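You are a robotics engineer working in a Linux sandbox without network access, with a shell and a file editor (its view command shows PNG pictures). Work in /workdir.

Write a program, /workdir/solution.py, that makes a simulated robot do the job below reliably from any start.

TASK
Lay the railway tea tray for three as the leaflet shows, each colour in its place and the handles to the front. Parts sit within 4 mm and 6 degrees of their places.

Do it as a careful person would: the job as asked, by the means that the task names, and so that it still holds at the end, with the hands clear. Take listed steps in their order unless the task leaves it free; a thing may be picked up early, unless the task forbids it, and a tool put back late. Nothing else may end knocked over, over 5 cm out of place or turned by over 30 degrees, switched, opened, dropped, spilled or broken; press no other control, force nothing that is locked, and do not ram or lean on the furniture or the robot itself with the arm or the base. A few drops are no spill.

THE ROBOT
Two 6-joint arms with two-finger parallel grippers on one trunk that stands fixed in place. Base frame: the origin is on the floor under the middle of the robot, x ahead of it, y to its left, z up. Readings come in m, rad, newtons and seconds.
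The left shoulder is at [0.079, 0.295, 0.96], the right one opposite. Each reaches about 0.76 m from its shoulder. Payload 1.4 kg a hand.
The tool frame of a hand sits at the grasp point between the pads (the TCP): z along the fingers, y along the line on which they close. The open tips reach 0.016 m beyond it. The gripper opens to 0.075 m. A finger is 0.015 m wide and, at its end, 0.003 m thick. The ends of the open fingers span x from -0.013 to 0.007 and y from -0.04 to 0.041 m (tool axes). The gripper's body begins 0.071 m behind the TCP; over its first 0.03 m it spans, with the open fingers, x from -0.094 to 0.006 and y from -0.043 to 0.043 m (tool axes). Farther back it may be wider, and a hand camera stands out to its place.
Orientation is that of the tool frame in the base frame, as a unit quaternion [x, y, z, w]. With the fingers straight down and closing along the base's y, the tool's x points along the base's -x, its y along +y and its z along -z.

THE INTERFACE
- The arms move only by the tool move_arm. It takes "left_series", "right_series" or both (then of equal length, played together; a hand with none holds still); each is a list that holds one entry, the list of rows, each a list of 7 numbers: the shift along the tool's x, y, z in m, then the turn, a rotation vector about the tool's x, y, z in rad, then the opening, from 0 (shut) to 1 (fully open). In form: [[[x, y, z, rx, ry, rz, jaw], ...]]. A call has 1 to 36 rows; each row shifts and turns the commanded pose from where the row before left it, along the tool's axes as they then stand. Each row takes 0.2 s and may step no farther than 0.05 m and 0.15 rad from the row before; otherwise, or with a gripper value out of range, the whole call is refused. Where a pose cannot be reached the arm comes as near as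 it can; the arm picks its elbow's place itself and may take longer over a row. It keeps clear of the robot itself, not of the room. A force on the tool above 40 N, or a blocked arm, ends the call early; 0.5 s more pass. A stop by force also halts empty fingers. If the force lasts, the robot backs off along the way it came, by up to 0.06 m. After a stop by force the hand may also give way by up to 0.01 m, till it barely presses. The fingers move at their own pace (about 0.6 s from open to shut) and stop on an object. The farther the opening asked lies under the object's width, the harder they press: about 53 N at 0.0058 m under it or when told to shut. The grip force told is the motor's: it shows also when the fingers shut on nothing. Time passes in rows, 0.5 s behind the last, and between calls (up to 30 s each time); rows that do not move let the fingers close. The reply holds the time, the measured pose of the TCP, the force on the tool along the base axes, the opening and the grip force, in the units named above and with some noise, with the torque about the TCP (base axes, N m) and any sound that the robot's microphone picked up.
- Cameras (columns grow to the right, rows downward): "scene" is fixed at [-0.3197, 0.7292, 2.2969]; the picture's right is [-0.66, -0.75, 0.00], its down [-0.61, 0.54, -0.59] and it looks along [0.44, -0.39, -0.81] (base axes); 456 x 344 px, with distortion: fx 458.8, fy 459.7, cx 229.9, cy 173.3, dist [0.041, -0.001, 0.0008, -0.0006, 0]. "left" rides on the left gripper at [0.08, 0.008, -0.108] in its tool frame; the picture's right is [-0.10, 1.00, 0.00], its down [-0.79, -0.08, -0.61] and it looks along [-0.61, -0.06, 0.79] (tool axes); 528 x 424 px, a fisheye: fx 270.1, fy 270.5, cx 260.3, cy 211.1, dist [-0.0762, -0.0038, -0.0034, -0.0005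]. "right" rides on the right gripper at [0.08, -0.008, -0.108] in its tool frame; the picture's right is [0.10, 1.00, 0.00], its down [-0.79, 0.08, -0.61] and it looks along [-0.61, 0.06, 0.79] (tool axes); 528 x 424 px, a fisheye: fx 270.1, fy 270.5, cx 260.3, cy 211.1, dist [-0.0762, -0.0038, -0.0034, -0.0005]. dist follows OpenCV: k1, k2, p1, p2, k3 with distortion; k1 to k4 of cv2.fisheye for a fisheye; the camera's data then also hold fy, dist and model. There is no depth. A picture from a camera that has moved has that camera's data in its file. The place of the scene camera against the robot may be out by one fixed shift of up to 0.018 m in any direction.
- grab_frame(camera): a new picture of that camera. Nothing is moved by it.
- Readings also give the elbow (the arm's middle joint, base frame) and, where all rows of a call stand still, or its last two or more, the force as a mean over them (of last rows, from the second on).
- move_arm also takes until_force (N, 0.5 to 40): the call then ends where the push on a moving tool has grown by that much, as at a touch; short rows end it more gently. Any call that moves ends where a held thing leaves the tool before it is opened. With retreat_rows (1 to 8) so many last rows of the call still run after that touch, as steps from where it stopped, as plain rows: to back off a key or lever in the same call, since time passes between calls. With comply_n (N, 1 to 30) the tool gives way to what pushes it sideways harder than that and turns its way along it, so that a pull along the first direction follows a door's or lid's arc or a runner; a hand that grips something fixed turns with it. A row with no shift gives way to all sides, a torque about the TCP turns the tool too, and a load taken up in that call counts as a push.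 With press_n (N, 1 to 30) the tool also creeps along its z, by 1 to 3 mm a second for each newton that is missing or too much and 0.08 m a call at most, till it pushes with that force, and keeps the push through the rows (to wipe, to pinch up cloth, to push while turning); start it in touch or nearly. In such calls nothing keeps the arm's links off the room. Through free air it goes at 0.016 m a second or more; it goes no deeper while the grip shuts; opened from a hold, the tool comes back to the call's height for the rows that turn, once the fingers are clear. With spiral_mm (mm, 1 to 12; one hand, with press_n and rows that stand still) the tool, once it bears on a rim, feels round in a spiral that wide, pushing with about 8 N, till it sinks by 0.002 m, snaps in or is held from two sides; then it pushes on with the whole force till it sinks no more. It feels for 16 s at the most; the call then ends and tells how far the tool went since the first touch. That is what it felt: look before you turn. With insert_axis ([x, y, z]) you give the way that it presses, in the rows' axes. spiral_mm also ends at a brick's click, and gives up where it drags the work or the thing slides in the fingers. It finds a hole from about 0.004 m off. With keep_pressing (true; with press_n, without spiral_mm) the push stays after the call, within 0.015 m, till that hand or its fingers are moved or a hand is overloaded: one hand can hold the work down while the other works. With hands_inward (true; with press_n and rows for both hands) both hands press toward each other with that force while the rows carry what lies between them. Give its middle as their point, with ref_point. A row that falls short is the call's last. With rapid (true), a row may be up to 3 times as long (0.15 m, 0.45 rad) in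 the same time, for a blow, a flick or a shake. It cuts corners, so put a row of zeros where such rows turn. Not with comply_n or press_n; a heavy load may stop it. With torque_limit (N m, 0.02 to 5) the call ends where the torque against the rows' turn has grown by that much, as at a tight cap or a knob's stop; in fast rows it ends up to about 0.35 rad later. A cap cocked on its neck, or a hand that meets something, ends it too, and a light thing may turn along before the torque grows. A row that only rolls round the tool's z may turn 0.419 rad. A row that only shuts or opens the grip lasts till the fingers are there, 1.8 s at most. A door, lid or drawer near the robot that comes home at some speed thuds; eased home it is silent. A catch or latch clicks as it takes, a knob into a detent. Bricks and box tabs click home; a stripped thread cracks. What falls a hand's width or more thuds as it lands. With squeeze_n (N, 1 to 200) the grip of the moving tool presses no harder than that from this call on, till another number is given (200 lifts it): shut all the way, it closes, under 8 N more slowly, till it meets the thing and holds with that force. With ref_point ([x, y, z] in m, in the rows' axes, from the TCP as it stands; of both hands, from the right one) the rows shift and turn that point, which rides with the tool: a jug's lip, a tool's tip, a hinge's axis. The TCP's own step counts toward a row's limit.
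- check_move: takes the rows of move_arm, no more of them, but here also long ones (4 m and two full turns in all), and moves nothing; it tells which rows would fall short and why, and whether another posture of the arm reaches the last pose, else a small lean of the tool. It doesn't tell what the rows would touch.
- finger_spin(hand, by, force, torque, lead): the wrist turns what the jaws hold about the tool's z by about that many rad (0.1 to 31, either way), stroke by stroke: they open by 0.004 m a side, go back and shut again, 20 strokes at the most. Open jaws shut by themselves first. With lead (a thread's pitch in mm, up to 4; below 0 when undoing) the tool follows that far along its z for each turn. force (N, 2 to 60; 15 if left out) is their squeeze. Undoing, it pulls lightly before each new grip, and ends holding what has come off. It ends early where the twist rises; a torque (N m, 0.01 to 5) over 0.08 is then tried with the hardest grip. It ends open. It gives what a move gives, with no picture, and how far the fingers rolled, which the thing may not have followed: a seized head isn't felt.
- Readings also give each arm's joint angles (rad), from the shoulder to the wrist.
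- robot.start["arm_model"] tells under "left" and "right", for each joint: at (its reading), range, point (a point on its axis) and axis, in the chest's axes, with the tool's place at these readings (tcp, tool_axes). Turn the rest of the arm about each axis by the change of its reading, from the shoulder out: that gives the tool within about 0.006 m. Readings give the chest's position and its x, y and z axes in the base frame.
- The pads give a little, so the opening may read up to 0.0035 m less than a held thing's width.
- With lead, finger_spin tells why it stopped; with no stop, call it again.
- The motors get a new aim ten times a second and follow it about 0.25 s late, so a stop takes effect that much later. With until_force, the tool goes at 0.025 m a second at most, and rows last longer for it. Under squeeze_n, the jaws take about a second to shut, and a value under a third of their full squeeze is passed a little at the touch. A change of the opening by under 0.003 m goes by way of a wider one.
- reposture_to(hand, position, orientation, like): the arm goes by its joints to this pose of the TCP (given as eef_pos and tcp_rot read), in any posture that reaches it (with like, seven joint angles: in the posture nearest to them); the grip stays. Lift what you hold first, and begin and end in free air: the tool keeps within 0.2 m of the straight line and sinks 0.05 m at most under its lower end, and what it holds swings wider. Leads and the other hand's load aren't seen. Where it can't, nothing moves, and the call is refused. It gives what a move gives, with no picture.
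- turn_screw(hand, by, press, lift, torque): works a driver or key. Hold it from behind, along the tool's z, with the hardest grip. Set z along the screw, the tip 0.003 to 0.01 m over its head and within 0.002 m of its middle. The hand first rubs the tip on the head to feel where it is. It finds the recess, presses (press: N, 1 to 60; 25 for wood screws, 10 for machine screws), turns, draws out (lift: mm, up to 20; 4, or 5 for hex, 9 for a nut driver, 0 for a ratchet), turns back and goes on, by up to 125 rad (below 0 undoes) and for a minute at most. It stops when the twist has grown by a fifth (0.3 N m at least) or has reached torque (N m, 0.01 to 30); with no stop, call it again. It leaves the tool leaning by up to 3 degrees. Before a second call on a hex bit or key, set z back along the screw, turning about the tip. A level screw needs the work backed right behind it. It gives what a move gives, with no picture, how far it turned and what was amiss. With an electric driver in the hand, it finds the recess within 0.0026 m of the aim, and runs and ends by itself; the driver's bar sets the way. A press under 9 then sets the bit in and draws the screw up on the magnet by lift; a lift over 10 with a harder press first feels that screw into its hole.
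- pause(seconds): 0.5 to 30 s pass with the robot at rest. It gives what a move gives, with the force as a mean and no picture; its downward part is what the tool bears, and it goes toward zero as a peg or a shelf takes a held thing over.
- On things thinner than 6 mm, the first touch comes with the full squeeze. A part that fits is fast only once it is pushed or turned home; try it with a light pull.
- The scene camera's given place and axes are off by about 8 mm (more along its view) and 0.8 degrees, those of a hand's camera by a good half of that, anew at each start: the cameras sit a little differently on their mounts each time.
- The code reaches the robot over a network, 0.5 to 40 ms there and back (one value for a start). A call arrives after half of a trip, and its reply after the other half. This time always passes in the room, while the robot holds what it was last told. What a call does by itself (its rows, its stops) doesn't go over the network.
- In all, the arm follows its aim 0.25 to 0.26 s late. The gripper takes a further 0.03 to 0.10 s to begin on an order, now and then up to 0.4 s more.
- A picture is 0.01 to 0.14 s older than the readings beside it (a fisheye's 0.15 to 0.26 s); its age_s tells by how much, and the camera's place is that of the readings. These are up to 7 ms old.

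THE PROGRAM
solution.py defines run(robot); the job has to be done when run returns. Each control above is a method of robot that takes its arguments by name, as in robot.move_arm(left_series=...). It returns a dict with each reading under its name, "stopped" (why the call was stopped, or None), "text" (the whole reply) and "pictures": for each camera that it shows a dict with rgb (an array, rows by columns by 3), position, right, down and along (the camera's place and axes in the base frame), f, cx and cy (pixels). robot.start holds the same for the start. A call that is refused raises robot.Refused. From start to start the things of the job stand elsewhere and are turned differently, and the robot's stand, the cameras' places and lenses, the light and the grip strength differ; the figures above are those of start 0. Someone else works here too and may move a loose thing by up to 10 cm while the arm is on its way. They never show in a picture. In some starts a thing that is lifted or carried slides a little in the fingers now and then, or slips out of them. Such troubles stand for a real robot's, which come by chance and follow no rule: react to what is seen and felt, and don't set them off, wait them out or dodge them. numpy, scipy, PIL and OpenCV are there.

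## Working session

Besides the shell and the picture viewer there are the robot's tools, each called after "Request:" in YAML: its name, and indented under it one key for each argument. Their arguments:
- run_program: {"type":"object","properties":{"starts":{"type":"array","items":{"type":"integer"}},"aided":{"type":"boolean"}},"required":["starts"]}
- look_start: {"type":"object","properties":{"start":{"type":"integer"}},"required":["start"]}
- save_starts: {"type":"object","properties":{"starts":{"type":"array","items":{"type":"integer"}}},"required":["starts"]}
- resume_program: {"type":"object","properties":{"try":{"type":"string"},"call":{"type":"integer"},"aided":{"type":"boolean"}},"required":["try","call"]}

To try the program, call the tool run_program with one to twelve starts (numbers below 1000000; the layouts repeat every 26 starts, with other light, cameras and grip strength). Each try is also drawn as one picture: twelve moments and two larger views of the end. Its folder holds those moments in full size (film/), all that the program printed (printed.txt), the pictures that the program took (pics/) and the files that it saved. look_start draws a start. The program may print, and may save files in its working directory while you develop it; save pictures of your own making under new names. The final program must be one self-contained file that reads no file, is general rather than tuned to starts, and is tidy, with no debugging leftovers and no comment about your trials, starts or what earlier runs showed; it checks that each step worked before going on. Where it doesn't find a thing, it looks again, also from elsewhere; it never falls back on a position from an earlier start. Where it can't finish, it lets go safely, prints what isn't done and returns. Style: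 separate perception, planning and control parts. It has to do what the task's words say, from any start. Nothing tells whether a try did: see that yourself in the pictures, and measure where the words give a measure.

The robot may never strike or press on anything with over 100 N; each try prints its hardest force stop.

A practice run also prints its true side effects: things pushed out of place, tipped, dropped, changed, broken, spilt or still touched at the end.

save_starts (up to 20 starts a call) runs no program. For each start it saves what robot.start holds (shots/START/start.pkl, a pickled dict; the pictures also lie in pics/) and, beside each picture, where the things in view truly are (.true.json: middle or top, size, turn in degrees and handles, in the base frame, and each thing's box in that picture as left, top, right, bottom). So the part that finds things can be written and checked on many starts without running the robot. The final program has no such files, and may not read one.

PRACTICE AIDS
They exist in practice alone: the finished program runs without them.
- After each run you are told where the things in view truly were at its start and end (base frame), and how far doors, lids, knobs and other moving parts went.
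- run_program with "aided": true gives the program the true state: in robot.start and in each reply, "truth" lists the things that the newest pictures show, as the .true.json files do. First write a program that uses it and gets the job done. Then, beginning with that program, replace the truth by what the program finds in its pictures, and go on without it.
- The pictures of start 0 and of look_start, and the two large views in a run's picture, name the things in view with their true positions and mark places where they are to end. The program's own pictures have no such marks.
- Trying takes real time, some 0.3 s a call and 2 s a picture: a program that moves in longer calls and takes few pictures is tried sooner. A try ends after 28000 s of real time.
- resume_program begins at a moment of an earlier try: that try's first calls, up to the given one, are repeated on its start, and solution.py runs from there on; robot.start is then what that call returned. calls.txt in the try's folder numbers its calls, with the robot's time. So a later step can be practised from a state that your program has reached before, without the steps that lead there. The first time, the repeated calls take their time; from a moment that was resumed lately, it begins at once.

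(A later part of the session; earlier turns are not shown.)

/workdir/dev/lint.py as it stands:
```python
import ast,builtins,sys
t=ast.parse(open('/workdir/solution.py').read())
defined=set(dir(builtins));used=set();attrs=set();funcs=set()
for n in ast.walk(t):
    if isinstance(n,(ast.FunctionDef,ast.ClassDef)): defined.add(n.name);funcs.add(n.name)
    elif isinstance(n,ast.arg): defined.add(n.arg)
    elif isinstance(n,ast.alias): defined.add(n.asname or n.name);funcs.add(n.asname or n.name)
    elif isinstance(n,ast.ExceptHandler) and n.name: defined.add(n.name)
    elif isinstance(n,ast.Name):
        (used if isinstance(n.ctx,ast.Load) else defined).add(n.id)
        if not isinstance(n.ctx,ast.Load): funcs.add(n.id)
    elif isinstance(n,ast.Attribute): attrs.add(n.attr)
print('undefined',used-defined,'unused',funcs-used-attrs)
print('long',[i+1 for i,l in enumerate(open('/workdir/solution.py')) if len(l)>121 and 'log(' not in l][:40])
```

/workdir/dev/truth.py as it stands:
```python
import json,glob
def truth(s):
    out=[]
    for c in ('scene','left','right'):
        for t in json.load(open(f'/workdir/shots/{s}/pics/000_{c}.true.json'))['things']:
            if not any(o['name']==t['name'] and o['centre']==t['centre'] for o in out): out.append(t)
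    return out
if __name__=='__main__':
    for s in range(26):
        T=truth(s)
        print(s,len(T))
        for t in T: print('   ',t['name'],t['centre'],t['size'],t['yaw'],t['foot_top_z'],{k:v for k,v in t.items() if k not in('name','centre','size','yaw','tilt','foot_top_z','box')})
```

View /workdir/runs/026_start1004/film.png

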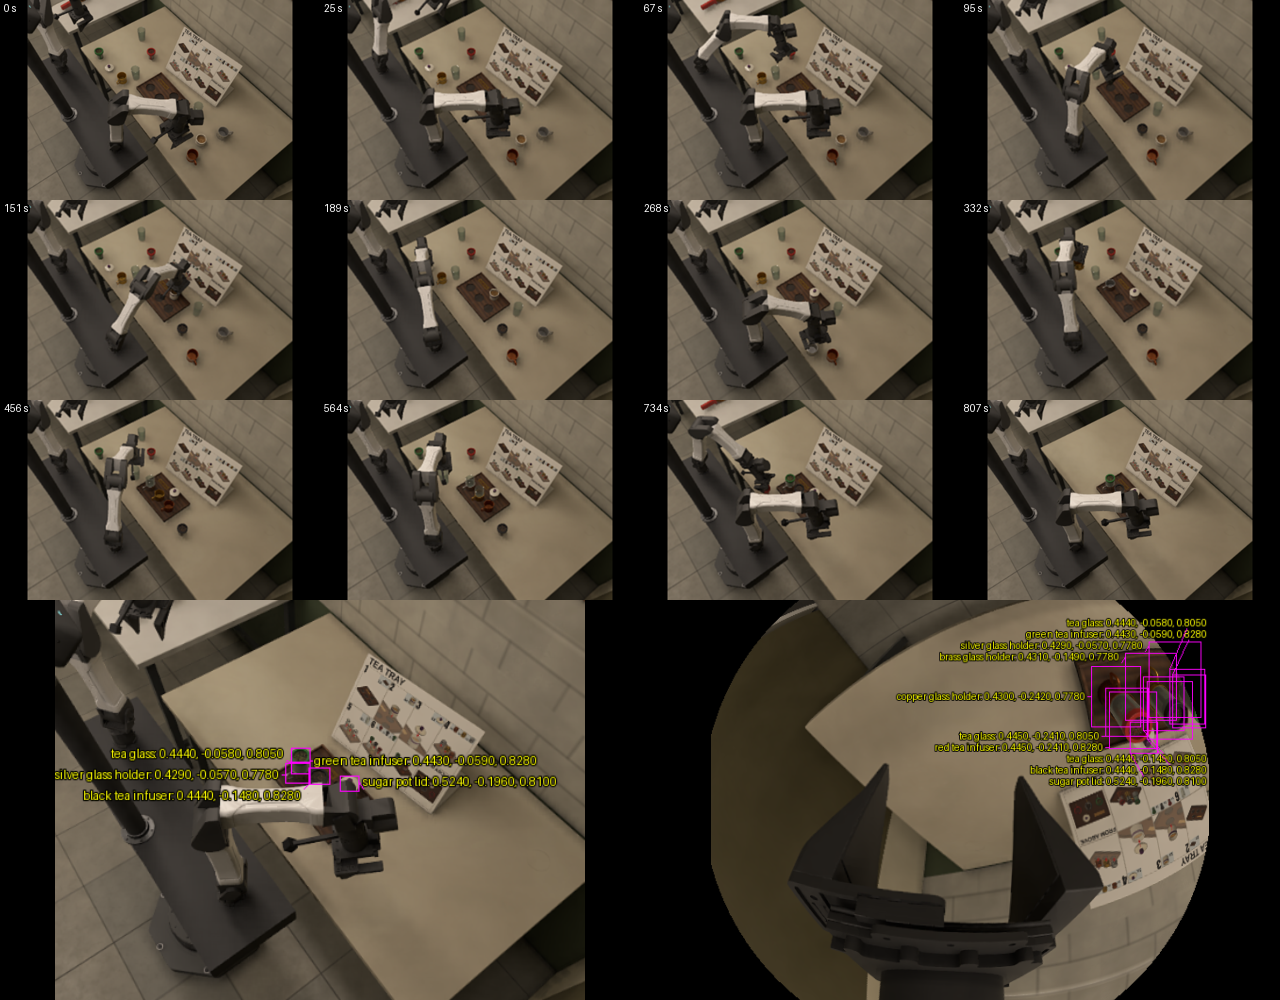

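Request:
run_program:
  starts: [1012,1013,1014,1015,1016,1017,1018,1019,1020,1021,1022,1023]

```text
start 1012: the program ran to its end; ended at 822 s after 595 calls; force stops 0; side effects: none; picture: runs/027_start1012/film.png
truly, at the start (base frame, m): silver glass holder middle [0.353, -0.154, 0.768], turned 70.0 degrees; tea glass middle [0.413, 0.501, 0.786], turned 23.0 degrees; green tea infuser middle [0.58, 0.261, 0.773], turned -73.0 degrees; brass glass holder middle [0.485, 0.212, 0.768], turned -164.0 degrees; tea glass middle [0.474, 0.322, 0.786], turned -58.0 degrees; black tea infuser middle [0.528, -0.521, 0.773], turned 180.0 degrees; copper glass holder middle [0.412, -0.455, 0.768], turned -85.0 degrees; tea glass middle [0.653, -0.196, 0.786], turned -104.0 degrees; red tea infuser middle [0.369, 0.301, 0.773], turned 100.0 degrees; sugar pot middle [0.418, -0.251, 0.766], turned -155.0 degrees; sugar pot lid middle [0.583, 0.387, 0.756], turned -161.0 degrees
truly, at the end (base frame, m): silver glass holder middle [0.48, 0.092, 0.778], turned -90.0 degrees; tea glass middle [0.494, 0.092, 0.805], turned -36.0 degrees; green tea infuser middle [0.494, 0.091, 0.828], turned -113.0 degrees; brass glass holder middle [0.479, 0.0, 0.778], turned -90.0 degrees; tea glass middle [0.493, 0.001, 0.805], turned -117.0 degrees; black tea infuser middle [0.494, 0.001, 0.828], turned -119.0 degrees; copper glass holder middle [0.479, -0.091, 0.778], turned -89.0 degrees; tea glass middle [0.494, -0.091, 0.805], turned -64.0 degrees; red tea infuser middle [0.494, -0.092, 0.828], turned 70.0 degrees; sugar pot middle [0.573, -0.045, 0.776], turned 162.0 degrees; sugar pot lid middle [0.573, -0.044, 0.81], turned 169.0 degrees
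Setback: stopped in row 8 (right hand): the held thing left the tool.
Setback: the sugar pot is no longer where it was.
The tray is laid.

start 1013: the program ran to its end; ended at 774 s after 564 calls; force stops 0; side effects: none; picture: runs/027_start1013/film.png
truly, at the start (base frame, m): silver glass holder middle [0.307, -0.33, 0.768], turned -174.0 degrees; tea glass middle [0.315, -0.062, 0.786], turned 5.0 degrees; green tea infuser middle [0.579, 0.079, 0.773], turned -89.0 degrees; brass glass holder middle [0.311, -0.161, 0.768], turned 164.0 degrees; tea glass middle [0.414, 0.211, 0.786], turned -120.0 degrees; black tea infuser middle [0.529, -0.386, 0.773], turned 118.0 degrees; copper glass holder middle [0.338, -0.49, 0.768], turned -108.0 degrees; tea glass middle [0.366, -0.634, 0.786], turned -5.0 degrees; red tea infuser middle [0.412, 0.099, 0.773], turned 141.0 degrees; sugar pot middle [0.649, -0.588, 0.766], turned -168.0 degrees; sugar pot lid middle [0.577, 0.228, 0.756], turned -69.0 degrees; well tray middle [0.47, -0.15, 0.753], turned -90.0 degrees
truly, at the end (base frame, m): silver glass holder middle [0.43, -0.058, 0.778], turned -90.0 degrees; tea glass middle [0.445, -0.058, 0.805], turned 6.0 degrees; green tea infuser middle [0.445, -0.057, 0.828], turned -102.0 degrees; brass glass holder middle [0.43, -0.149, 0.778], turned -90.0 degrees; tea glass middle [0.445, -0.24, 0.805], turned -120.0 degrees; black tea infuser middle [0.445, -0.149, 0.828], turned 168.0 degrees; copper glass holder middle [0.43, -0.241, 0.778], turned -89.0 degrees; tea glass middle [0.444, -0.149, 0.805], turned 75.0 degrees; red tea infuser middle [0.445, -0.241, 0.828], turned 128.0 degrees; sugar pot middle [0.523, -0.197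, 0.776], turned -128.0 degrees; sugar pot lid middle [0.523, -0.198, 0.81], turned -149.0 degrees
Setback: stopped in row 10 (right hand): the held thing left the tool.
The tray is laid.

start 1014: the program ran to its end; ended at 921 s after 660 calls; force stops 0; side effects: none; picture: runs/027_start1014/film.png
truly, at the start (base frame, m): silver glass holder middle [0.466, -0.374, 0.768], turned 10.0 degrees; tea glass middle [0.489, 0.31, 0.786], turned 151.0 degrees; green tea infuser middle [0.374, 0.444, 0.773], turned 43.0 degrees; brass glass holder middle [0.557, 0.201, 0.768], turned 105.0 degrees; tea glass middle [0.737, 0.329, 0.786], turned -122.0 degrees; black tea infuser middle [0.767, -0.377, 0.773], turned 122.0 degrees; copper glass holder middle [0.488, -0.551, 0.768], turned -34.0 degrees; tea glass middle [0.563, -0.276, 0.786], turned -136.0 degrees; red tea infuser middle [0.381, 0.286, 0.773], turned 5.0 degrees; sugar pot middle [0.371, -0.449, 0.766], turned -17.0 degrees; sugar pot lid middle [0.447, 0.184, 0.756], turned 64.0 degrees
truly, at the end (base frame, m): silver glass holder middle [0.48, 0.041, 0.778], turned -90.0 degrees; tea glass middle [0.494, 0.041, 0.805], turned 112.0 degrees; green tea infuser middle [0.494, 0.04, 0.828], turned -27.0 degrees; brass glass holder middle [0.48, -0.05, 0.778], turned -90.0 degrees; tea glass middle [0.494, -0.142, 0.805], turned -152.0 degrees; black tea infuser middle [0.494, -0.049, 0.828], turned 162.0 degrees; copper glass holder middle [0.481, -0.142, 0.778], turned -89.0 degrees; tea glass middle [0.494, -0.05, 0.805], turned -106.0 degrees; red tea infuser middle [0.495, -0.142, 0.828], turned -35.0 degrees; sugar pot middle [0.573, -0.095, 0.776], turned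 32.0 degrees; sugar pot lid middle [0.573, -0.094, 0.81], turned 34.0 degrees
The tray is laid.

start 1015: the program ran to its end; ended at 840 s after 601 calls; force stops 0; side effects: none; picture: runs/027_start1015/film.png
truly, at the start (base frame, m): silver glass holder middle [0.435, -0.253, 0.768], turned 157.0 degrees; tea glass middle [0.569, 0.261, 0.786], turned 134.0 degrees; green tea infuser middle [0.329, 0.276, 0.773], turned -32.0 degrees; brass glass holder middle [0.424, 0.357, 0.768], turned 12.0 degrees; tea glass middle [0.724, 0.309, 0.786], turned -142.0 degrees; black tea infuser middle [0.56, -0.299, 0.773], turned 37.0 degrees; copper glass holder middle [0.407, -0.422, 0.768], turned 88.0 degrees; tea glass middle [0.548, -0.182, 0.786], turned -61.0 degrees; red tea infuser middle [0.313, 0.168, 0.773], turned 144.0 degrees; sugar pot middle [0.315, -0.149, 0.766], turned 179.0 degrees; sugar pot lid middle [0.694, 0.442, 0.756], turned -153.0 degrees
truly, at the end (base frame, m): silver glass holder middle [0.43, 0.143, 0.778], turned -90.0 degrees; tea glass middle [0.444, 0.143, 0.805], turned 103.0 degrees; green tea infuser middle [0.444, 0.142, 0.828], turned -69.0 degrees; brass glass holder middle [0.43, 0.05, 0.778], turned -90.0 degrees; tea glass middle [0.443, -0.041, 0.805], turned 179.0 degrees; black tea infuser middle [0.446, 0.05, 0.828], turned 84.0 degrees; copper glass holder middle [0.429, -0.041, 0.778], turned -90.0 degrees; tea glass middle [0.445, 0.05, 0.805], turned -41.0 degrees; red tea infuser middle [0.443, -0.041, 0.828], turned 134.0 degrees; sugar pot middle [0.522, 0.004, 0.776], turned -151.0 degrees; sugar pot lid middle [0.521, 0.005, 0.81], turned 168.0 degrees
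Setback: the green infuser is no longer where it was.
The tray is laid.

start 1016: the program ran to its end; ended at 756 s after 539 calls; force stops 0; side effects: none; picture: runs/027_start1016/film.png
truly, at the start (base frame, m): silver glass holder middle [0.48, -0.247, 0.768], turned 98.0 degrees; tea glass middle [0.616, 0.288, 0.786], turned -177.0 degrees; green tea infuser middle [0.439, 0.247, 0.773], turned -11.0 degrees; brass glass holder middle [0.337, 0.351, 0.768], turned 39.0 degrees; tea glass middle [0.618, 0.389, 0.786], turned -169.0 degrees; black tea infuser middle [0.59, -0.17, 0.773], turned -66.0 degrees; copper glass holder middle [0.349, -0.355, 0.768], turned 166.0 degrees; tea glass middle [0.501, -0.43, 0.786], turned 113.0 degrees; red tea infuser middle [0.519, 0.361, 0.773], turned -117.0 degrees; sugar pot middle [0.607, -0.406, 0.766], turned -54.0 degrees; sugar pot lid middle [0.522, 0.526, 0.756], turned 101.0 degrees; well tray middle [0.47, 0.05, 0.753], turned -90.0 degrees
truly, at the end (base frame, m): silver glass holder middle [0.43, 0.142, 0.778], turned -90.0 degrees; tea glass middle [0.444, 0.141, 0.805], turned 143.0 degrees; green tea infuser middle [0.444, 0.14, 0.828], turned -11.0 degrees; brass glass holder middle [0.43, 0.05, 0.778], turned -90.0 degrees; tea glass middle [0.444, 0.05, 0.805], turned 122.0 degrees; black tea infuser middle [0.443, 0.05, 0.828], turned -26.0 degrees; copper glass holder middle [0.43, -0.041, 0.778], turned -90.0 degrees; tea glass middle [0.444, -0.042, 0.805], turned -167.0 degrees; red tea infuser middle [0.443, -0.042, 0.828], turned 173.0 degrees; sugar pot middle [0.522, 0.005, 0.776], turned -4.0 degrees; sugar pot lid middle [0.523, 0.005, 0.81], turned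 42.0 degrees
The tray is laid.

start 1017: the program ran to its end; ended at 736 s after 540 calls; force stops 0; side effects: none; picture: runs/027_start1017/film.png
truly, at the start (base frame, m): silver glass holder middle [0.281, 0.012, 0.768], turned -85.0 degrees; tea glass middle [0.38, 0.466, 0.786], turned 69.0 degrees; green tea infuser middle [0.652, 0.383, 0.773], turned 31.0 degrees; brass glass holder middle [0.309, 0.238, 0.768], turned -10.0 degrees; tea glass middle [0.515, 0.285, 0.786], turned -118.0 degrees; black tea infuser middle [0.365, -0.382, 0.773], turned -165.0 degrees; copper glass holder middle [0.376, -0.181, 0.768], turned -13.0 degrees; tea glass middle [0.599, -0.194, 0.786], turned -91.0 degrees; red tea infuser middle [0.45, 0.378, 0.773], turned 97.0 degrees; sugar pot middle [0.498, -0.341, 0.766], turned -103.0 degrees; sugar pot lid middle [0.617, 0.554, 0.756], turned 51.0 degrees; well tray middle [0.47, 0.05, 0.753], turned -90.0 degrees
truly, at the end (base frame, m): silver glass holder middle [0.43, 0.141, 0.778], turned -89.0 degrees; tea glass middle [0.444, 0.142, 0.805], turned 24.0 degrees; green tea infuser middle [0.444, 0.141, 0.828], turned -19.0 degrees; brass glass holder middle [0.43, 0.049, 0.778], turned -90.0 degrees; tea glass middle [0.444, 0.05, 0.805], turned -168.0 degrees; black tea infuser middle [0.444, 0.051, 0.828], turned -95.0 degrees; copper glass holder middle [0.43, -0.042, 0.778], turned -90.0 degrees; tea glass middle [0.445, -0.042, 0.805], turned -52.0 degrees; red tea infuser middle [0.444, -0.042, 0.828], turned 27.0 degrees; sugar pot middle [0.523, 0.004, 0.776], turned -51.0 degrees; sugar pot lid middle [0.523, 0.004, 0.81], turned 0.0 degrees
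Setback: stopped in row 10 (left hand): the held thing left the tool.
The tray is laid.

start 1018: the program ran to its end; ended at 855 s after 611 calls; force stops 0; side effects: none; picture: runs/027_start1018/film.png
truly, at the start (base frame, m): silver glass holder middle [0.216, -0.188, 0.768], turned 7.0 degrees; tea glass middle [0.498, 0.154, 0.786], turned 78.0 degrees; green tea infuser middle [0.288, 0.392, 0.773], turned 135.0 degrees; brass glass holder middle [0.553, 0.344, 0.768], turned 116.0 degrees; tea glass middle [0.681, 0.188, 0.786], turned 92.0 degrees; black tea infuser middle [0.242, -0.317, 0.773], turned 76.0 degrees; copper glass holder middle [0.238, -0.424, 0.768], turned -9.0 degrees; tea glass middle [0.414, -0.264, 0.786], turned 105.0 degrees; red tea infuser middle [0.472, 0.246, 0.773], turned -167.0 degrees; sugar pot middle [0.281, -0.529, 0.766], turned -99.0 degrees; sugar pot lid middle [0.266, 0.172, 0.756], turned -139.0 degrees; well tray middle [0.37, -0.05, 0.753], turned -90.0 degrees
truly, at the end (base frame, m): silver glass holder middle [0.33, 0.043, 0.778], turned -90.0 degrees; tea glass middle [0.344, -0.05, 0.805], turned 45.0 degrees; green tea infuser middle [0.343, 0.042, 0.828], turned 35.0 degrees; brass glass holder middle [0.33, -0.049, 0.778], turned -90.0 degrees; tea glass middle [0.343, -0.142, 0.805], turned 112.0 degrees; black tea infuser middle [0.343, -0.05, 0.828], turned 166.0 degrees; copper glass holder middle [0.329, -0.143, 0.778], turned -90.0 degrees; tea glass middle [0.344, 0.043, 0.805], turned 145.0 degrees; red tea infuser middle [0.344, -0.143, 0.828], turned 143.0 degrees; sugar pot middle [0.422, -0.095, 0.776], turned -48.0 degrees; sugar pot lid middle [0.422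, -0.095, 0.81], turned 170.0 degrees
Setback: the left arm fell short.
Setback: a pose is out of the left arm's reach.
The tray is laid.

start 1019: the program ran to its end; ended at 823 s after 599 calls; force stops 0; side effects: none; picture: runs/027_start1019/film.png
truly, at the start (base frame, m): silver glass holder middle [0.36, -0.005, 0.768], turned -23.0 degrees; tea glass middle [0.702, 0.306, 0.786], turned -26.0 degrees; green tea infuser middle [0.505, 0.301, 0.773], turned 128.0 degrees; brass glass holder middle [0.448, 0.469, 0.768], turned -64.0 degrees; tea glass middle [0.561, 0.202, 0.786], turned -56.0 degrees; black tea infuser middle [0.534, -0.456, 0.773], turned 157.0 degrees; copper glass holder middle [0.598, -0.231, 0.768], turned -179.0 degrees; tea glass middle [0.755, -0.279, 0.786], turned 78.0 degrees; red tea infuser middle [0.413, 0.242, 0.773], turned 102.0 degrees; sugar pot middle [0.385, -0.383, 0.766], turned 172.0 degrees; sugar pot lid middle [0.378, 0.34, 0.756], turned 168.0 degrees; well tray middle [0.52, 0.0, 0.753], turned -90.0 degrees
truly, at the end (base frame, m): silver glass holder middle [0.48, 0.091, 0.778], turned -90.0 degrees; tea glass middle [0.494, -0.001, 0.805], turned -75.0 degrees; green tea infuser middle [0.495, 0.092, 0.828], turned 89.0 degrees; brass glass holder middle [0.48, 0.0, 0.778], turned -91.0 degrees; tea glass middle [0.495, 0.092, 0.805], turned -85.0 degrees; black tea infuser middle [0.493, 0.0, 0.828], turned -143.0 degrees; copper glass holder middle [0.48, -0.091, 0.778], turned -90.0 degrees; tea glass middle [0.494, -0.092, 0.805], turned 117.0 degrees; red tea infuser middle [0.495, -0.091, 0.828], turned 62.0 degrees; sugar pot middle [0.573, -0.045, 0.776], turned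 -148.0 degrees; sugar pot lid middle [0.574, -0.044, 0.81], turned 164.0 degrees
Setback: the lid is no longer where it was.
The tray is laid.

start 1020: the program ran to its end; ended at 682 s after 503 calls; force stops 0; side effects: none; picture: runs/027_start1020/film.png
truly, at the start (base frame, m): silver glass holder middle [0.282, 0.105, 0.768], turned -159.0 degrees; tea glass middle [0.632, 0.463, 0.786], turned 166.0 degrees; green tea infuser middle [0.395, 0.365, 0.773], turned 78.0 degrees; brass glass holder middle [0.288, -0.018, 0.768], turned -118.0 degrees; tea glass middle [0.489, 0.352, 0.786], turned -17.0 degrees; black tea infuser middle [0.597, -0.231, 0.773], turned -142.0 degrees; copper glass holder middle [0.348, -0.3, 0.768], turned -154.0 degrees; tea glass middle [0.499, -0.353, 0.786], turned -121.0 degrees; red tea infuser middle [0.596, 0.204, 0.773], turned -153.0 degrees; sugar pot middle [0.495, -0.228, 0.766], turned -88.0 degrees; sugar pot lid middle [0.337, 0.26, 0.756], turned -137.0 degrees; well tray middle [0.47, 0.0, 0.753], turned -90.0 degrees
truly, at the end (base frame, m): silver glass holder middle [0.43, 0.092, 0.778], turned -90.0 degrees; tea glass middle [0.444, -0.092, 0.805], turned 87.0 degrees; green tea infuser middle [0.443, 0.091, 0.828], turned 18.0 degrees; brass glass holder middle [0.43, -0.001, 0.778], turned -90.0 degrees; tea glass middle [0.444, 0.092, 0.805], turned -67.0 degrees; black tea infuser middle [0.443, 0.001, 0.828], turned -102.0 degrees; copper glass holder middle [0.43, -0.093, 0.778], turned -91.0 degrees; tea glass middle [0.444, 0.0, 0.805], turned -80.0 degrees; red tea infuser middle [0.443, -0.092, 0.828], turned 158.0 degrees; sugar pot middle [0.523, -0.045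, 0.776], turned -68.0 degrees; sugar pot lid middle [0.524, -0.045, 0.81], turned -146.0 degrees
The tray is laid.

start 1021: the program ran to its end; ended at 843 s after 625 calls; force stops 0; side effects: none; picture: runs/027_start1021/film.png
truly, at the start (base frame, m): silver glass holder middle [0.354, -0.161, 0.768], turned -9.0 degrees; tea glass middle [0.366, 0.034, 0.786], turned 64.0 degrees; green tea infuser middle [0.567, 0.472, 0.773], turned -45.0 degrees; brass glass holder middle [0.399, 0.301, 0.768], turned -97.0 degrees; tea glass middle [0.642, 0.339, 0.786], turned -33.0 degrees; black tea infuser middle [0.752, -0.397, 0.773], turned -166.0 degrees; copper glass holder middle [0.332, -0.279, 0.768], turned -169.0 degrees; tea glass middle [0.478, -0.241, 0.786], turned 61.0 degrees; red tea infuser middle [0.433, 0.451, 0.773], turned 145.0 degrees; sugar pot middle [0.426, -0.336, 0.766], turned -56.0 degrees; sugar pot lid middle [0.42, 0.195, 0.756], turned -6.0 degrees; well tray middle [0.52, 0.0, 0.753], turned -90.0 degrees
truly, at the end (base frame, m): silver glass holder middle [0.48, 0.093, 0.778], turned -90.0 degrees; tea glass middle [0.494, 0.092, 0.805], turned 74.0 degrees; green tea infuser middle [0.493, 0.091, 0.828], turned -105.0 degrees; brass glass holder middle [0.48, 0.001, 0.778], turned -90.0 degrees; tea glass middle [0.494, -0.092, 0.805], turned -73.0 degrees; black tea infuser middle [0.495, 0.001, 0.828], turned -106.0 degrees; copper glass holder middle [0.48, -0.093, 0.778], turned -90.0 degrees; tea glass middle [0.495, 0.002, 0.805], turned 81.0 degrees; red tea infuser middle [0.494, -0.092, 0.828], turned 75.0 degrees; sugar pot middle [0.573, -0.046, 0.776], turned -25.0 degrees;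 sugar pot lid middle [0.574, -0.045, 0.81], turned -17.0 degrees
The tray is laid.

start 1022: the program ran to its end; ended at 763 s after 562 calls; force stops 0; side effects: none; picture: runs/027_start1022/film.png
truly, at the start (base frame, m): silver glass holder middle [0.47, -0.234, 0.768], turned -104.0 degrees; tea glass middle [0.358, -0.023, 0.786], turned -18.0 degrees; green tea infuser middle [0.381, 0.256, 0.773], turned -117.0 degrees; brass glass holder middle [0.494, 0.249, 0.768], turned -11.0 degrees; tea glass middle [0.423, 0.507, 0.786], turned -95.0 degrees; black tea infuser middle [0.585, -0.293, 0.773], turned 28.0 degrees; copper glass holder middle [0.386, -0.33, 0.768], turned -95.0 degrees; tea glass middle [0.437, -0.422, 0.786], turned -148.0 degrees; red tea infuser middle [0.54, 0.511, 0.773], turned 173.0 degrees; sugar pot middle [0.544, -0.39, 0.766], turned -124.0 degrees; sugar pot lid middle [0.375, 0.371, 0.756], turned 88.0 degrees; well tray middle [0.52, 0.0, 0.753], turned -90.0 degrees
truly, at the end (base frame, m): silver glass holder middle [0.48, 0.092, 0.778], turned -90.0 degrees; tea glass middle [0.495, 0.001, 0.805], turned -40.0 degrees; green tea infuser middle [0.493, 0.092, 0.828], turned -140.0 degrees; brass glass holder middle [0.48, 0.0, 0.778], turned -90.0 degrees; tea glass middle [0.494, 0.092, 0.805], turned -154.0 degrees; black tea infuser middle [0.494, 0.002, 0.828], turned 68.0 degrees; copper glass holder middle [0.48, -0.092, 0.778], turned -90.0 degrees; tea glass middle [0.495, -0.092, 0.805], turned -77.0 degrees; red tea infuser middle [0.495, -0.091, 0.828], turned 103.0 degrees; sugar pot middle [0.573, -0.045, 0.776], turned -73.0 degrees; sugar pot lid middle [0.572, -0.045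, 0.81], turned 79.0 degrees
Setback: the green infuser is no longer where it was.
The tray is laid.

start 1023: the program ran to its end; ended at 724 s after 515 calls; force stops 0; side effects: none; picture: runs/027_start1023/film.png
truly, at the start (base frame, m): silver glass holder middle [0.334, -0.26, 0.768], turned -141.0 degrees; tea glass middle [0.569, 0.489, 0.786], turned -51.0 degrees; green tea infuser middle [0.428, 0.251, 0.773], turned 116.0 degrees; brass glass holder middle [0.294, 0.051, 0.768], turned 42.0 degrees; tea glass middle [0.591, 0.342, 0.786], turned 44.0 degrees; black tea infuser middle [0.455, -0.245, 0.773], turned -130.0 degrees; copper glass holder middle [0.288, -0.08, 0.768], turned 162.0 degrees; tea glass middle [0.582, -0.23, 0.786], turned -21.0 degrees; red tea infuser middle [0.35, 0.346, 0.773], turned 120.0 degrees; sugar pot middle [0.492, -0.364, 0.766], turned 170.0 degrees; sugar pot lid middle [0.536, 0.24, 0.756], turned -105.0 degrees
truly, at the end (base frame, m): silver glass holder middle [0.43, 0.092, 0.778], turned -90.0 degrees; tea glass middle [0.444, 0.0, 0.805], turned -131.0 degrees; green tea infuser middle [0.444, 0.091, 0.828], turned 76.0 degrees; brass glass holder middle [0.429, 0.0, 0.778], turned -90.0 degrees; tea glass middle [0.444, 0.092, 0.805], turned 5.0 degrees; black tea infuser middle [0.444, 0.001, 0.828], turned -89.0 degrees; copper glass holder middle [0.43, -0.092, 0.778], turned -90.0 degrees; tea glass middle [0.446, -0.091, 0.805], turned 19.0 degrees; red tea infuser middle [0.446, -0.091, 0.828], turned 27.0 degrees; sugar pot middle [0.522, -0.045, 0.776], turned -149.0 degrees; sugar pot lid middle [0.523, -0.045, 0.81], turned -104.0 degrees
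The tray is laid.
```

Request:
run_program:
  starts: [1024,1025]

```text
start 1024: the program ran to its end; ended at 877 s after 644 calls; force stops 0; side effects: none; picture: runs/028_start1024/film.png
truly, at the start (base frame, m): silver glass holder middle [0.462, -0.162, 0.768], turned -63.0 degrees; tea glass middle [0.821, 0.33, 0.786], turned -129.0 degrees; green tea infuser middle [0.469, 0.48, 0.773], turned -60.0 degrees; brass glass holder middle [0.403, 0.133, 0.768], turned 101.0 degrees; tea glass middle [0.556, 0.328, 0.786], turned -80.0 degrees; black tea infuser middle [0.58, -0.186, 0.773], turned -1.0 degrees; copper glass holder middle [0.492, -0.273, 0.768], turned 95.0 degrees; tea glass middle [0.4, 0.021, 0.786], turned 86.0 degrees; red tea infuser middle [0.645, 0.421, 0.773], turned 2.0 degrees; sugar pot middle [0.613, -0.373, 0.766], turned 104.0 degrees; sugar pot lid middle [0.448, 0.28, 0.756], turned -58.0 degrees; well tray middle [0.57, 0.05, 0.753], turned -90.0 degrees
truly, at the end (base frame, m): silver glass holder middle [0.53, 0.142, 0.778], turned -89.0 degrees; tea glass middle [0.841, 0.33, 0.786], turned -127.0 degrees; green tea infuser middle [0.545, 0.141, 0.828], turned -119.0 degrees; brass glass holder middle [0.53, 0.051, 0.778], turned -89.0 degrees; tea glass middle [0.544, 0.05, 0.805], turned -129.0 degrees; black tea infuser middle [0.544, 0.05, 0.828], turned 28.0 degrees; copper glass holder middle [0.53, -0.043, 0.778], turned -90.0 degrees; tea glass middle [0.545, 0.142, 0.805], turned 96.0 degrees; red tea infuser middle [0.645, 0.421, 0.773], turned 2.0 degrees; sugar pot middle [0.623, 0.005, 0.776], turned 133.0 degrees; sugar pot lid middle [0.624, 0.004, 0.81], turned -87.0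 degrees
Setback: the fingers did not close on the glass.
Setback: a pose is out of the left arm's reach.
Setback: no glass is seen within reach.
Setback: no glass is seen within reach.
Setback: no glass is seen within reach.
Setback: no glass is seen within reach.
Setback: no glass is seen within reach.
Setback: no glass is seen within reach.
Setback: no glass is seen within reach.
Setback: no glass is seen within reach.
Setback: no glass is seen within reach.
Not in place: glass (right well), red infuser (right well).

start 1025: the program ran to its end; ended at 745 s after 533 calls; force stops 0; side effects: none; picture: runs/028_start1025/film.png
truly, at the start (base frame, m): silver glass holder middle [0.299, -0.259, 0.768], turned -30.0 degrees; tea glass middle [0.61, 0.187, 0.786], turned -32.0 degrees; green tea infuser middle [0.511, 0.35, 0.773], turned 160.0 degrees; brass glass holder middle [0.347, 0.169, 0.768], turned 71.0 degrees; tea glass middle [0.731, 0.189, 0.786], turned 120.0 degrees; black tea infuser middle [0.597, -0.443, 0.773], turned 29.0 degrees; copper glass holder middle [0.44, -0.343, 0.768], turned -61.0 degrees; tea glass middle [0.446, -0.531, 0.786], turned 63.0 degrees; red tea infuser middle [0.506, 0.203, 0.773], turned 64.0 degrees; sugar pot middle [0.317, -0.372, 0.766], turned 80.0 degrees; sugar pot lid middle [0.308, 0.321, 0.756], turned 66.0 degrees
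truly, at the end (base frame, m): silver glass holder middle [0.43, 0.042, 0.778], turned -90.0 degrees; tea glass middle [0.445, -0.05, 0.805], turned -62.0 degrees; green tea infuser middle [0.444, 0.042, 0.828], turned 100.0 degrees; brass glass holder middle [0.431, -0.049, 0.778], turned -90.0 degrees; tea glass middle [0.444, -0.142, 0.805], turned 69.0 degrees; black tea infuser middle [0.444, -0.049, 0.828], turned 88.0 degrees; copper glass holder middle [0.43, -0.141, 0.778], turned -90.0 degrees; tea glass middle [0.444, 0.043, 0.805], turned 133.0 degrees; red tea infuser middle [0.445, -0.143, 0.828], turned 14.0 degrees; sugar pot middle [0.523, -0.096, 0.776], turned 140.0 degrees; sugar pot lid middle [0.522, -0.096, 0.81], turned -34.0 degrees
The tray is laid.
```

```bash
cd /workdir; ls runs/027_start1012; cat dev/ev.sh; sed -n 1,60p dev/layouts.py; cat runs/027_start1012/printed.txt
```

```text
calls.txt
film
film.png
pics
printed.txt
solution.py
#!/bin/bash
for d in /workdir/runs/$1_*; do echo "== ${d##*/}"; grep -E "PRINT|LYING" $d/log.txt | grep -v "is laid" | sed 's/PRINT Setback: //' | cut -c1-110 | head -${2:-12}; done
exec(open('/workdir/dev/lib.py').read())
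sys.path.insert(0,'/workdir/dev')
from truth import truth
import os
KINDS={s.kind.name:s.kind for s in SEATS}
def kind_of(n): return KINDS.get(n.replace(' glass holder',' holder').replace(' tea infuser',' infuser').replace('tea glass','glass').replace('sugar pot lid','lid'))
def true_frame(t):
    f=pose([*t['centre'][:2],t['foot_top_z'][0]],Z*(t['yaw']-90)*DEG)
    return f@pose(-X*.0145) if 'holder' in t['name'] else f@turned(Z,np.pi)@pose(-X*.0965) if t['name']=='leaflet' else f@turned(Z,np.pi)
def layout(s):
    f=f'/workdir/dev/lay/{s}.json'
    return json.load(open(f)) if os.path.exists(f) else truth(s)
def scene_of(T):
    cal=Calibration();cal.tray=true_frame([t for t in T if t['name']=='well tray'][0]);S=Scene(cal);S.table=cal.tray;S.is_table=lambda p:np.ones(len(p),bool)
    for t in T:
        if t['name']=='leaflet': S.leaflet=true_frame(t)
        p=next((p for p in S.parts if p.missing and p.kind is kind_of(t['name'])),None)
        if p: p.seen_at(true_frame(t))
    if S.leaflet is None: S.leaflet=cal.tray@pose(X*.16)
    return S
def dry(S):
    out=[];cal=S.calibration
    for seat in SEATS:
        ps=[p for p in S.known() if p.kind is seat.kind and p.seat is None];txt=''
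        if not ps: continue
        for k in range(4):
            pl=[(plan_move(S,p,seat),p) for p in ps];pl=[x for x in pl if x[0]]
            if not pl: txt+='NONE';break
            t,p=min(pl,key=lambda x:x[0].cost);ps=[p];E=cal.errors[t.side];O=Obstacles(S,[p])
            a,b=upright(p.frame)@t.grip,t.goal@t.grip;h=CRUISE+p.hold.height;park=polar_pose(t.side,*PARKED)
            vp=viewpoints(E,p.middle,Obstacles(S))
            ok=[bool(vp) and route(E,park,vp[0][1],O) is not None,bool(vp) and route(E,vp[0][1],perch(E,a,CRUISE+.02),O) is not None,route(E,perch(E,a,h),perch(E,b,h),O,inverse(t.grip)) is not None,route(E,perch(E,b,h),park,O) is not None]
            txt+='%s%d(%.0f)%s'%(t.side[0].upper(),round(np.arctan2(-t.grip[2,0],-t.grip[2,2])/DEG),t.cost,'' if all(ok) else 'ROUTE'+str([int(o) for o in ok]));p.frame=t.goal
            if t.final: p.seat=seat;break
        out.append(seat.kind.name[:3]+':'+txt)
    return ' '.join(out)
if __name__=='__main__':
    for s in map(int,sys.argv[1:]) if len(sys.argv)>1 else range(26):
        t=time.time();print(s,dry(scene_of(layout(s))),'%.0fs'%(time.time()-t),flush=True)
Setback: stopped in row 8 (right hand): the held thing left the tool.
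Setback: the sugar pot is no longer where it was.
The tray is laid.
```

View /workdir/runs/027_start1012/film.png

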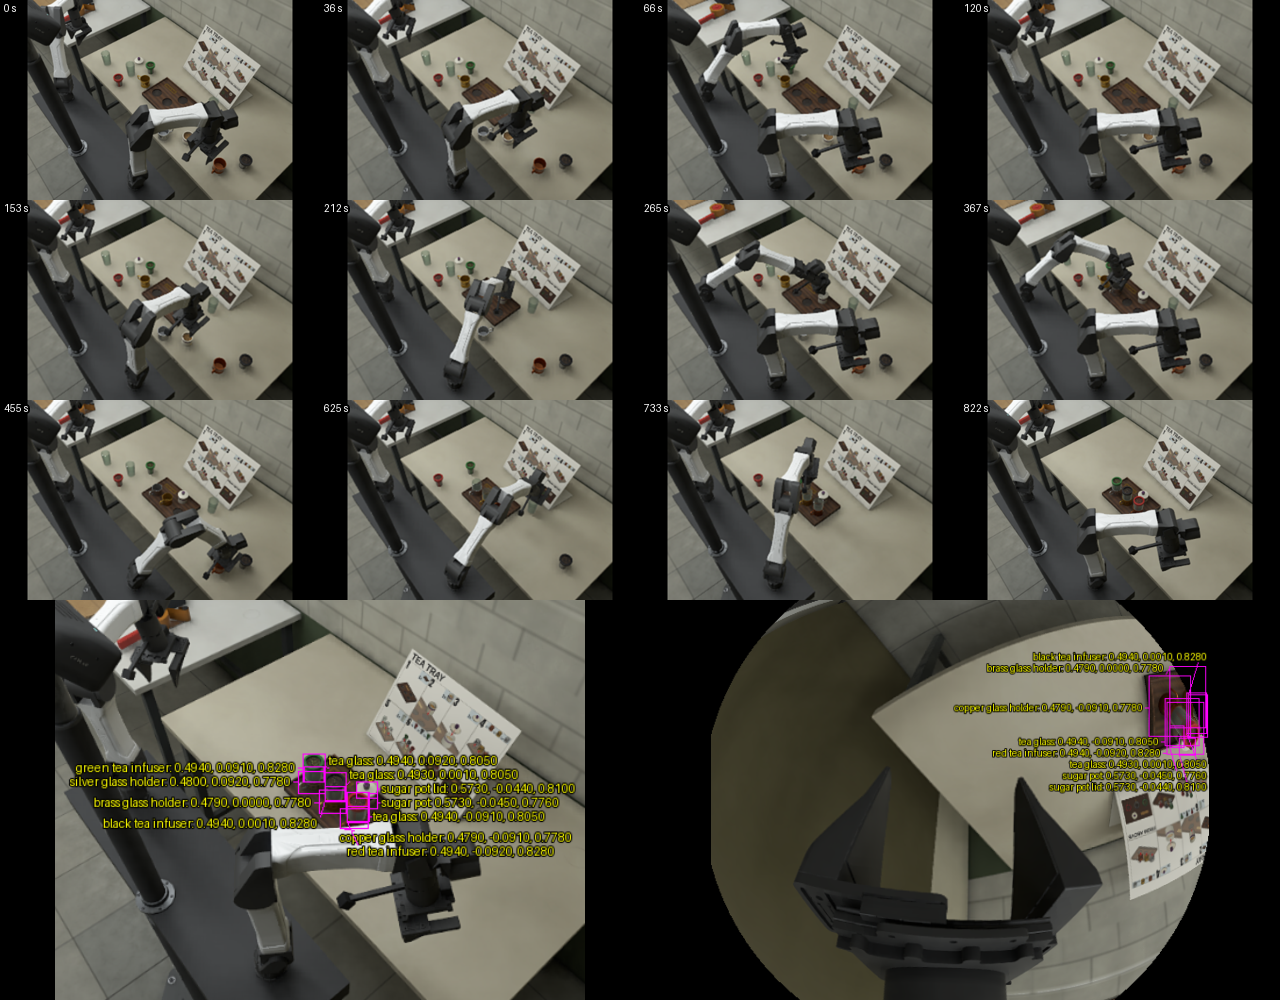

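View /workdir/runs/028_start1024/film.png

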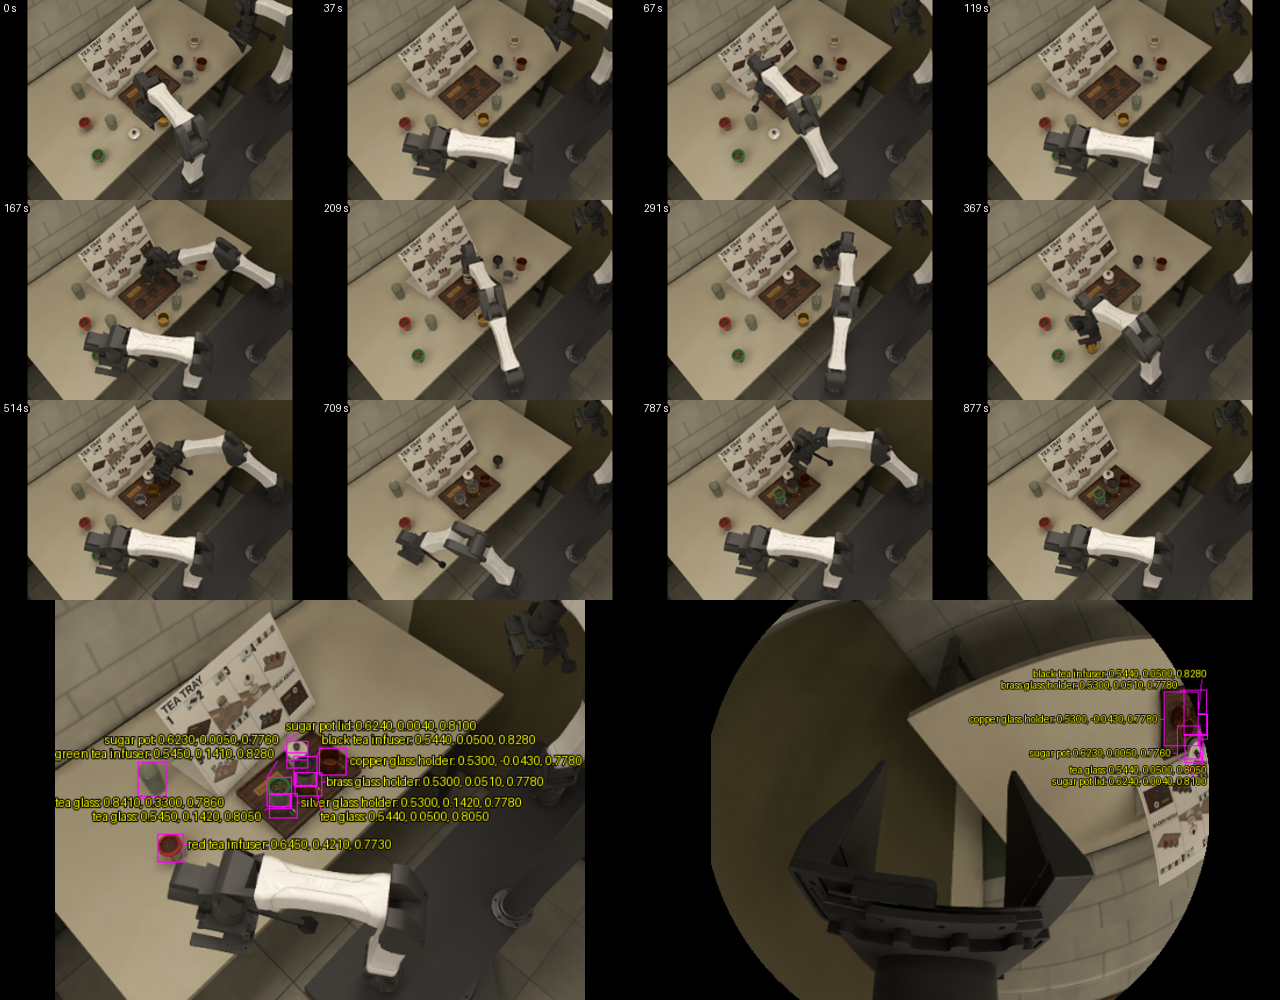

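```bash
cd /workdir; ls src dev; wc -l src/*; cat dev/release.sh dev/build.sh; ls runs/028_start1024/pics | wc -l; head -c 1500 runs/028_start1024/calls.txt
```

```text
dev:
b_holder.py
b_rest.py
ba.py
base0.py
build.sh
bundle.py
cal005.pkl
cal1.py
cal2.py
cal3.py
cases.py
chk.py
chk2.py
chk3.py
cmp.py
crop.py
ev.sh
fing.py
full.py
kin0.py
lag.py
lay
layouts.py
leaf.py
lib.py
lint.py
m_old.py
mklay.py
mont.py
ov.py
ovh.py
p4.py
p_old.py
plot.py
probe1.py
probe2.py
probe3.py
probe4.py
prof.py
prof2.py
prof3.py
rec.py
release.sh
resume_lid.py
selfc.py
selfc2.py
selfc3.py
selfc4.py
show.py
stats.py
still.py
story.sh
sub.py
t1.py
t2.py
t3.py
t4.py
t5.py
t6.py
t7.py
t8.py
t_find.py
t_fit.py
t_held.py
t_held2.py
t_lying.py
t_rev.py
t_search.py
t_seat.py
t_yaw.py
topple.py
tr.py
traym.py
truth.py
v0.py
x1.py

src:
a_geometry.py
b_things.py
c_arm.py
d_views.py
e_calib.py
f_parts.py
g_scene.py
k_plan.py
l_moves.py
m_control.py
n_scout.py
o_worker.py
p_job.py
   105 src/a_geometry.py
   234 src/b_things.py
    97 src/c_arm.py
   211 src/d_views.py
   125 src/e_calib.py
   152 src/f_parts.py
   228 src/g_scene.py
   183 src/k_plan.py
   202 src/l_moves.py
   182 src/m_control.py
   124 src/n_scout.py
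   159 src/o_worker.py
    91 src/p_job.py
  2093 total
#!/bin/bash
# the tidy program: src without the logging
cd /workdir && cat src/*.py | grep -v -E "^\s*(log\(|m0? = hand.miss|self.force = )" | python -c "import sys;print(sys.stdin.read().rstrip())" > solution.py && python dev/lint.py
#!/bin/bash
# build.sh [extra files]: development build with the recorder
cd /workdir && cat src/*.py "$@" dev/rec.py > solution.py && python -c "import ast;ast.parse(open('solution.py').read())"
324
1 2.8 s move_arm
2 5.2 s move_arm
3 5.9 s reposture_to
4 8.1 s move_arm
5 9.1 s pause
6 9.1 s grab_frame
7 11.7 s move_arm
8 12.7 s pause
9 12.7 s grab_frame
10 15.3 s move_arm
11 16.3 s pause
12 16.4 s grab_frame
13 18.9 s move_arm
14 20.0 s pause
15 20.0 s grab_frame
16 22.4 s move_arm
17 23.4 s pause
18 23.4 s grab_frame
19 25.4 s move_arm
20 26.4 s pause
21 26.4 s grab_frame
22 28.8 s move_arm
23 29.8 s pause
24 29.9 s grab_frame
25 32.2 s move_arm
26 33.3 s pause
27 33.3 s grab_frame
28 34.2 s reposture_to
29 36.3 s move_arm
30 37.4 s pause
31 37.4 s grab_frame
32 40.0 s move_arm
33 41.0 s pause
34 41.0 s grab_frame
35 43.6 s move_arm
36 44.6 s pause
37 44.6 s grab_frame
38 47.2 s move_arm
39 48.2 s pause
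40 48.3 s grab_frame
41 50.6 s move_arm
42 51.7 s pause
43 51.7 s grab_frame
44 53.7 s move_arm
45 54.7 s pause
46 54.7 s grab_frame
47 57.1 s move_arm
48 58.1 s pause
49 58.1 s grab_frame
50 60.5 s move_arm
51 61.5 s pause
52 61.6 s grab_frame
53 67.3 s move_arm
54 68.4 s pause
55 68.4 s grab_frame
56 71.2 s move_arm
57 72.2 s pause
58 72.2 s grab_frame
59 74.8 s move_arm
60 75.8 s pause
61 75.9 s grab_frame
62 81.2 s move_arm
63 82.3 s pause
64 82.3 s grab_frame
65 87.5 s move_arm
66 88.5 s pause
67 88.6 s grab_frame
68 91.3 s move_arm
69 92.4 s pause
70 92.4 s grab_frame
71 95.0 s move_arm
72 96.0 s pause
73 96.0 s grab_frame
74 101.8 s move_arm
75 102.8 s pause
76 102.9 s grab_frame
77 119.2 s move_arm
78 123.0 s move_arm
79 124.0 s pause
80 124.0 s grab_frame
81 12
```

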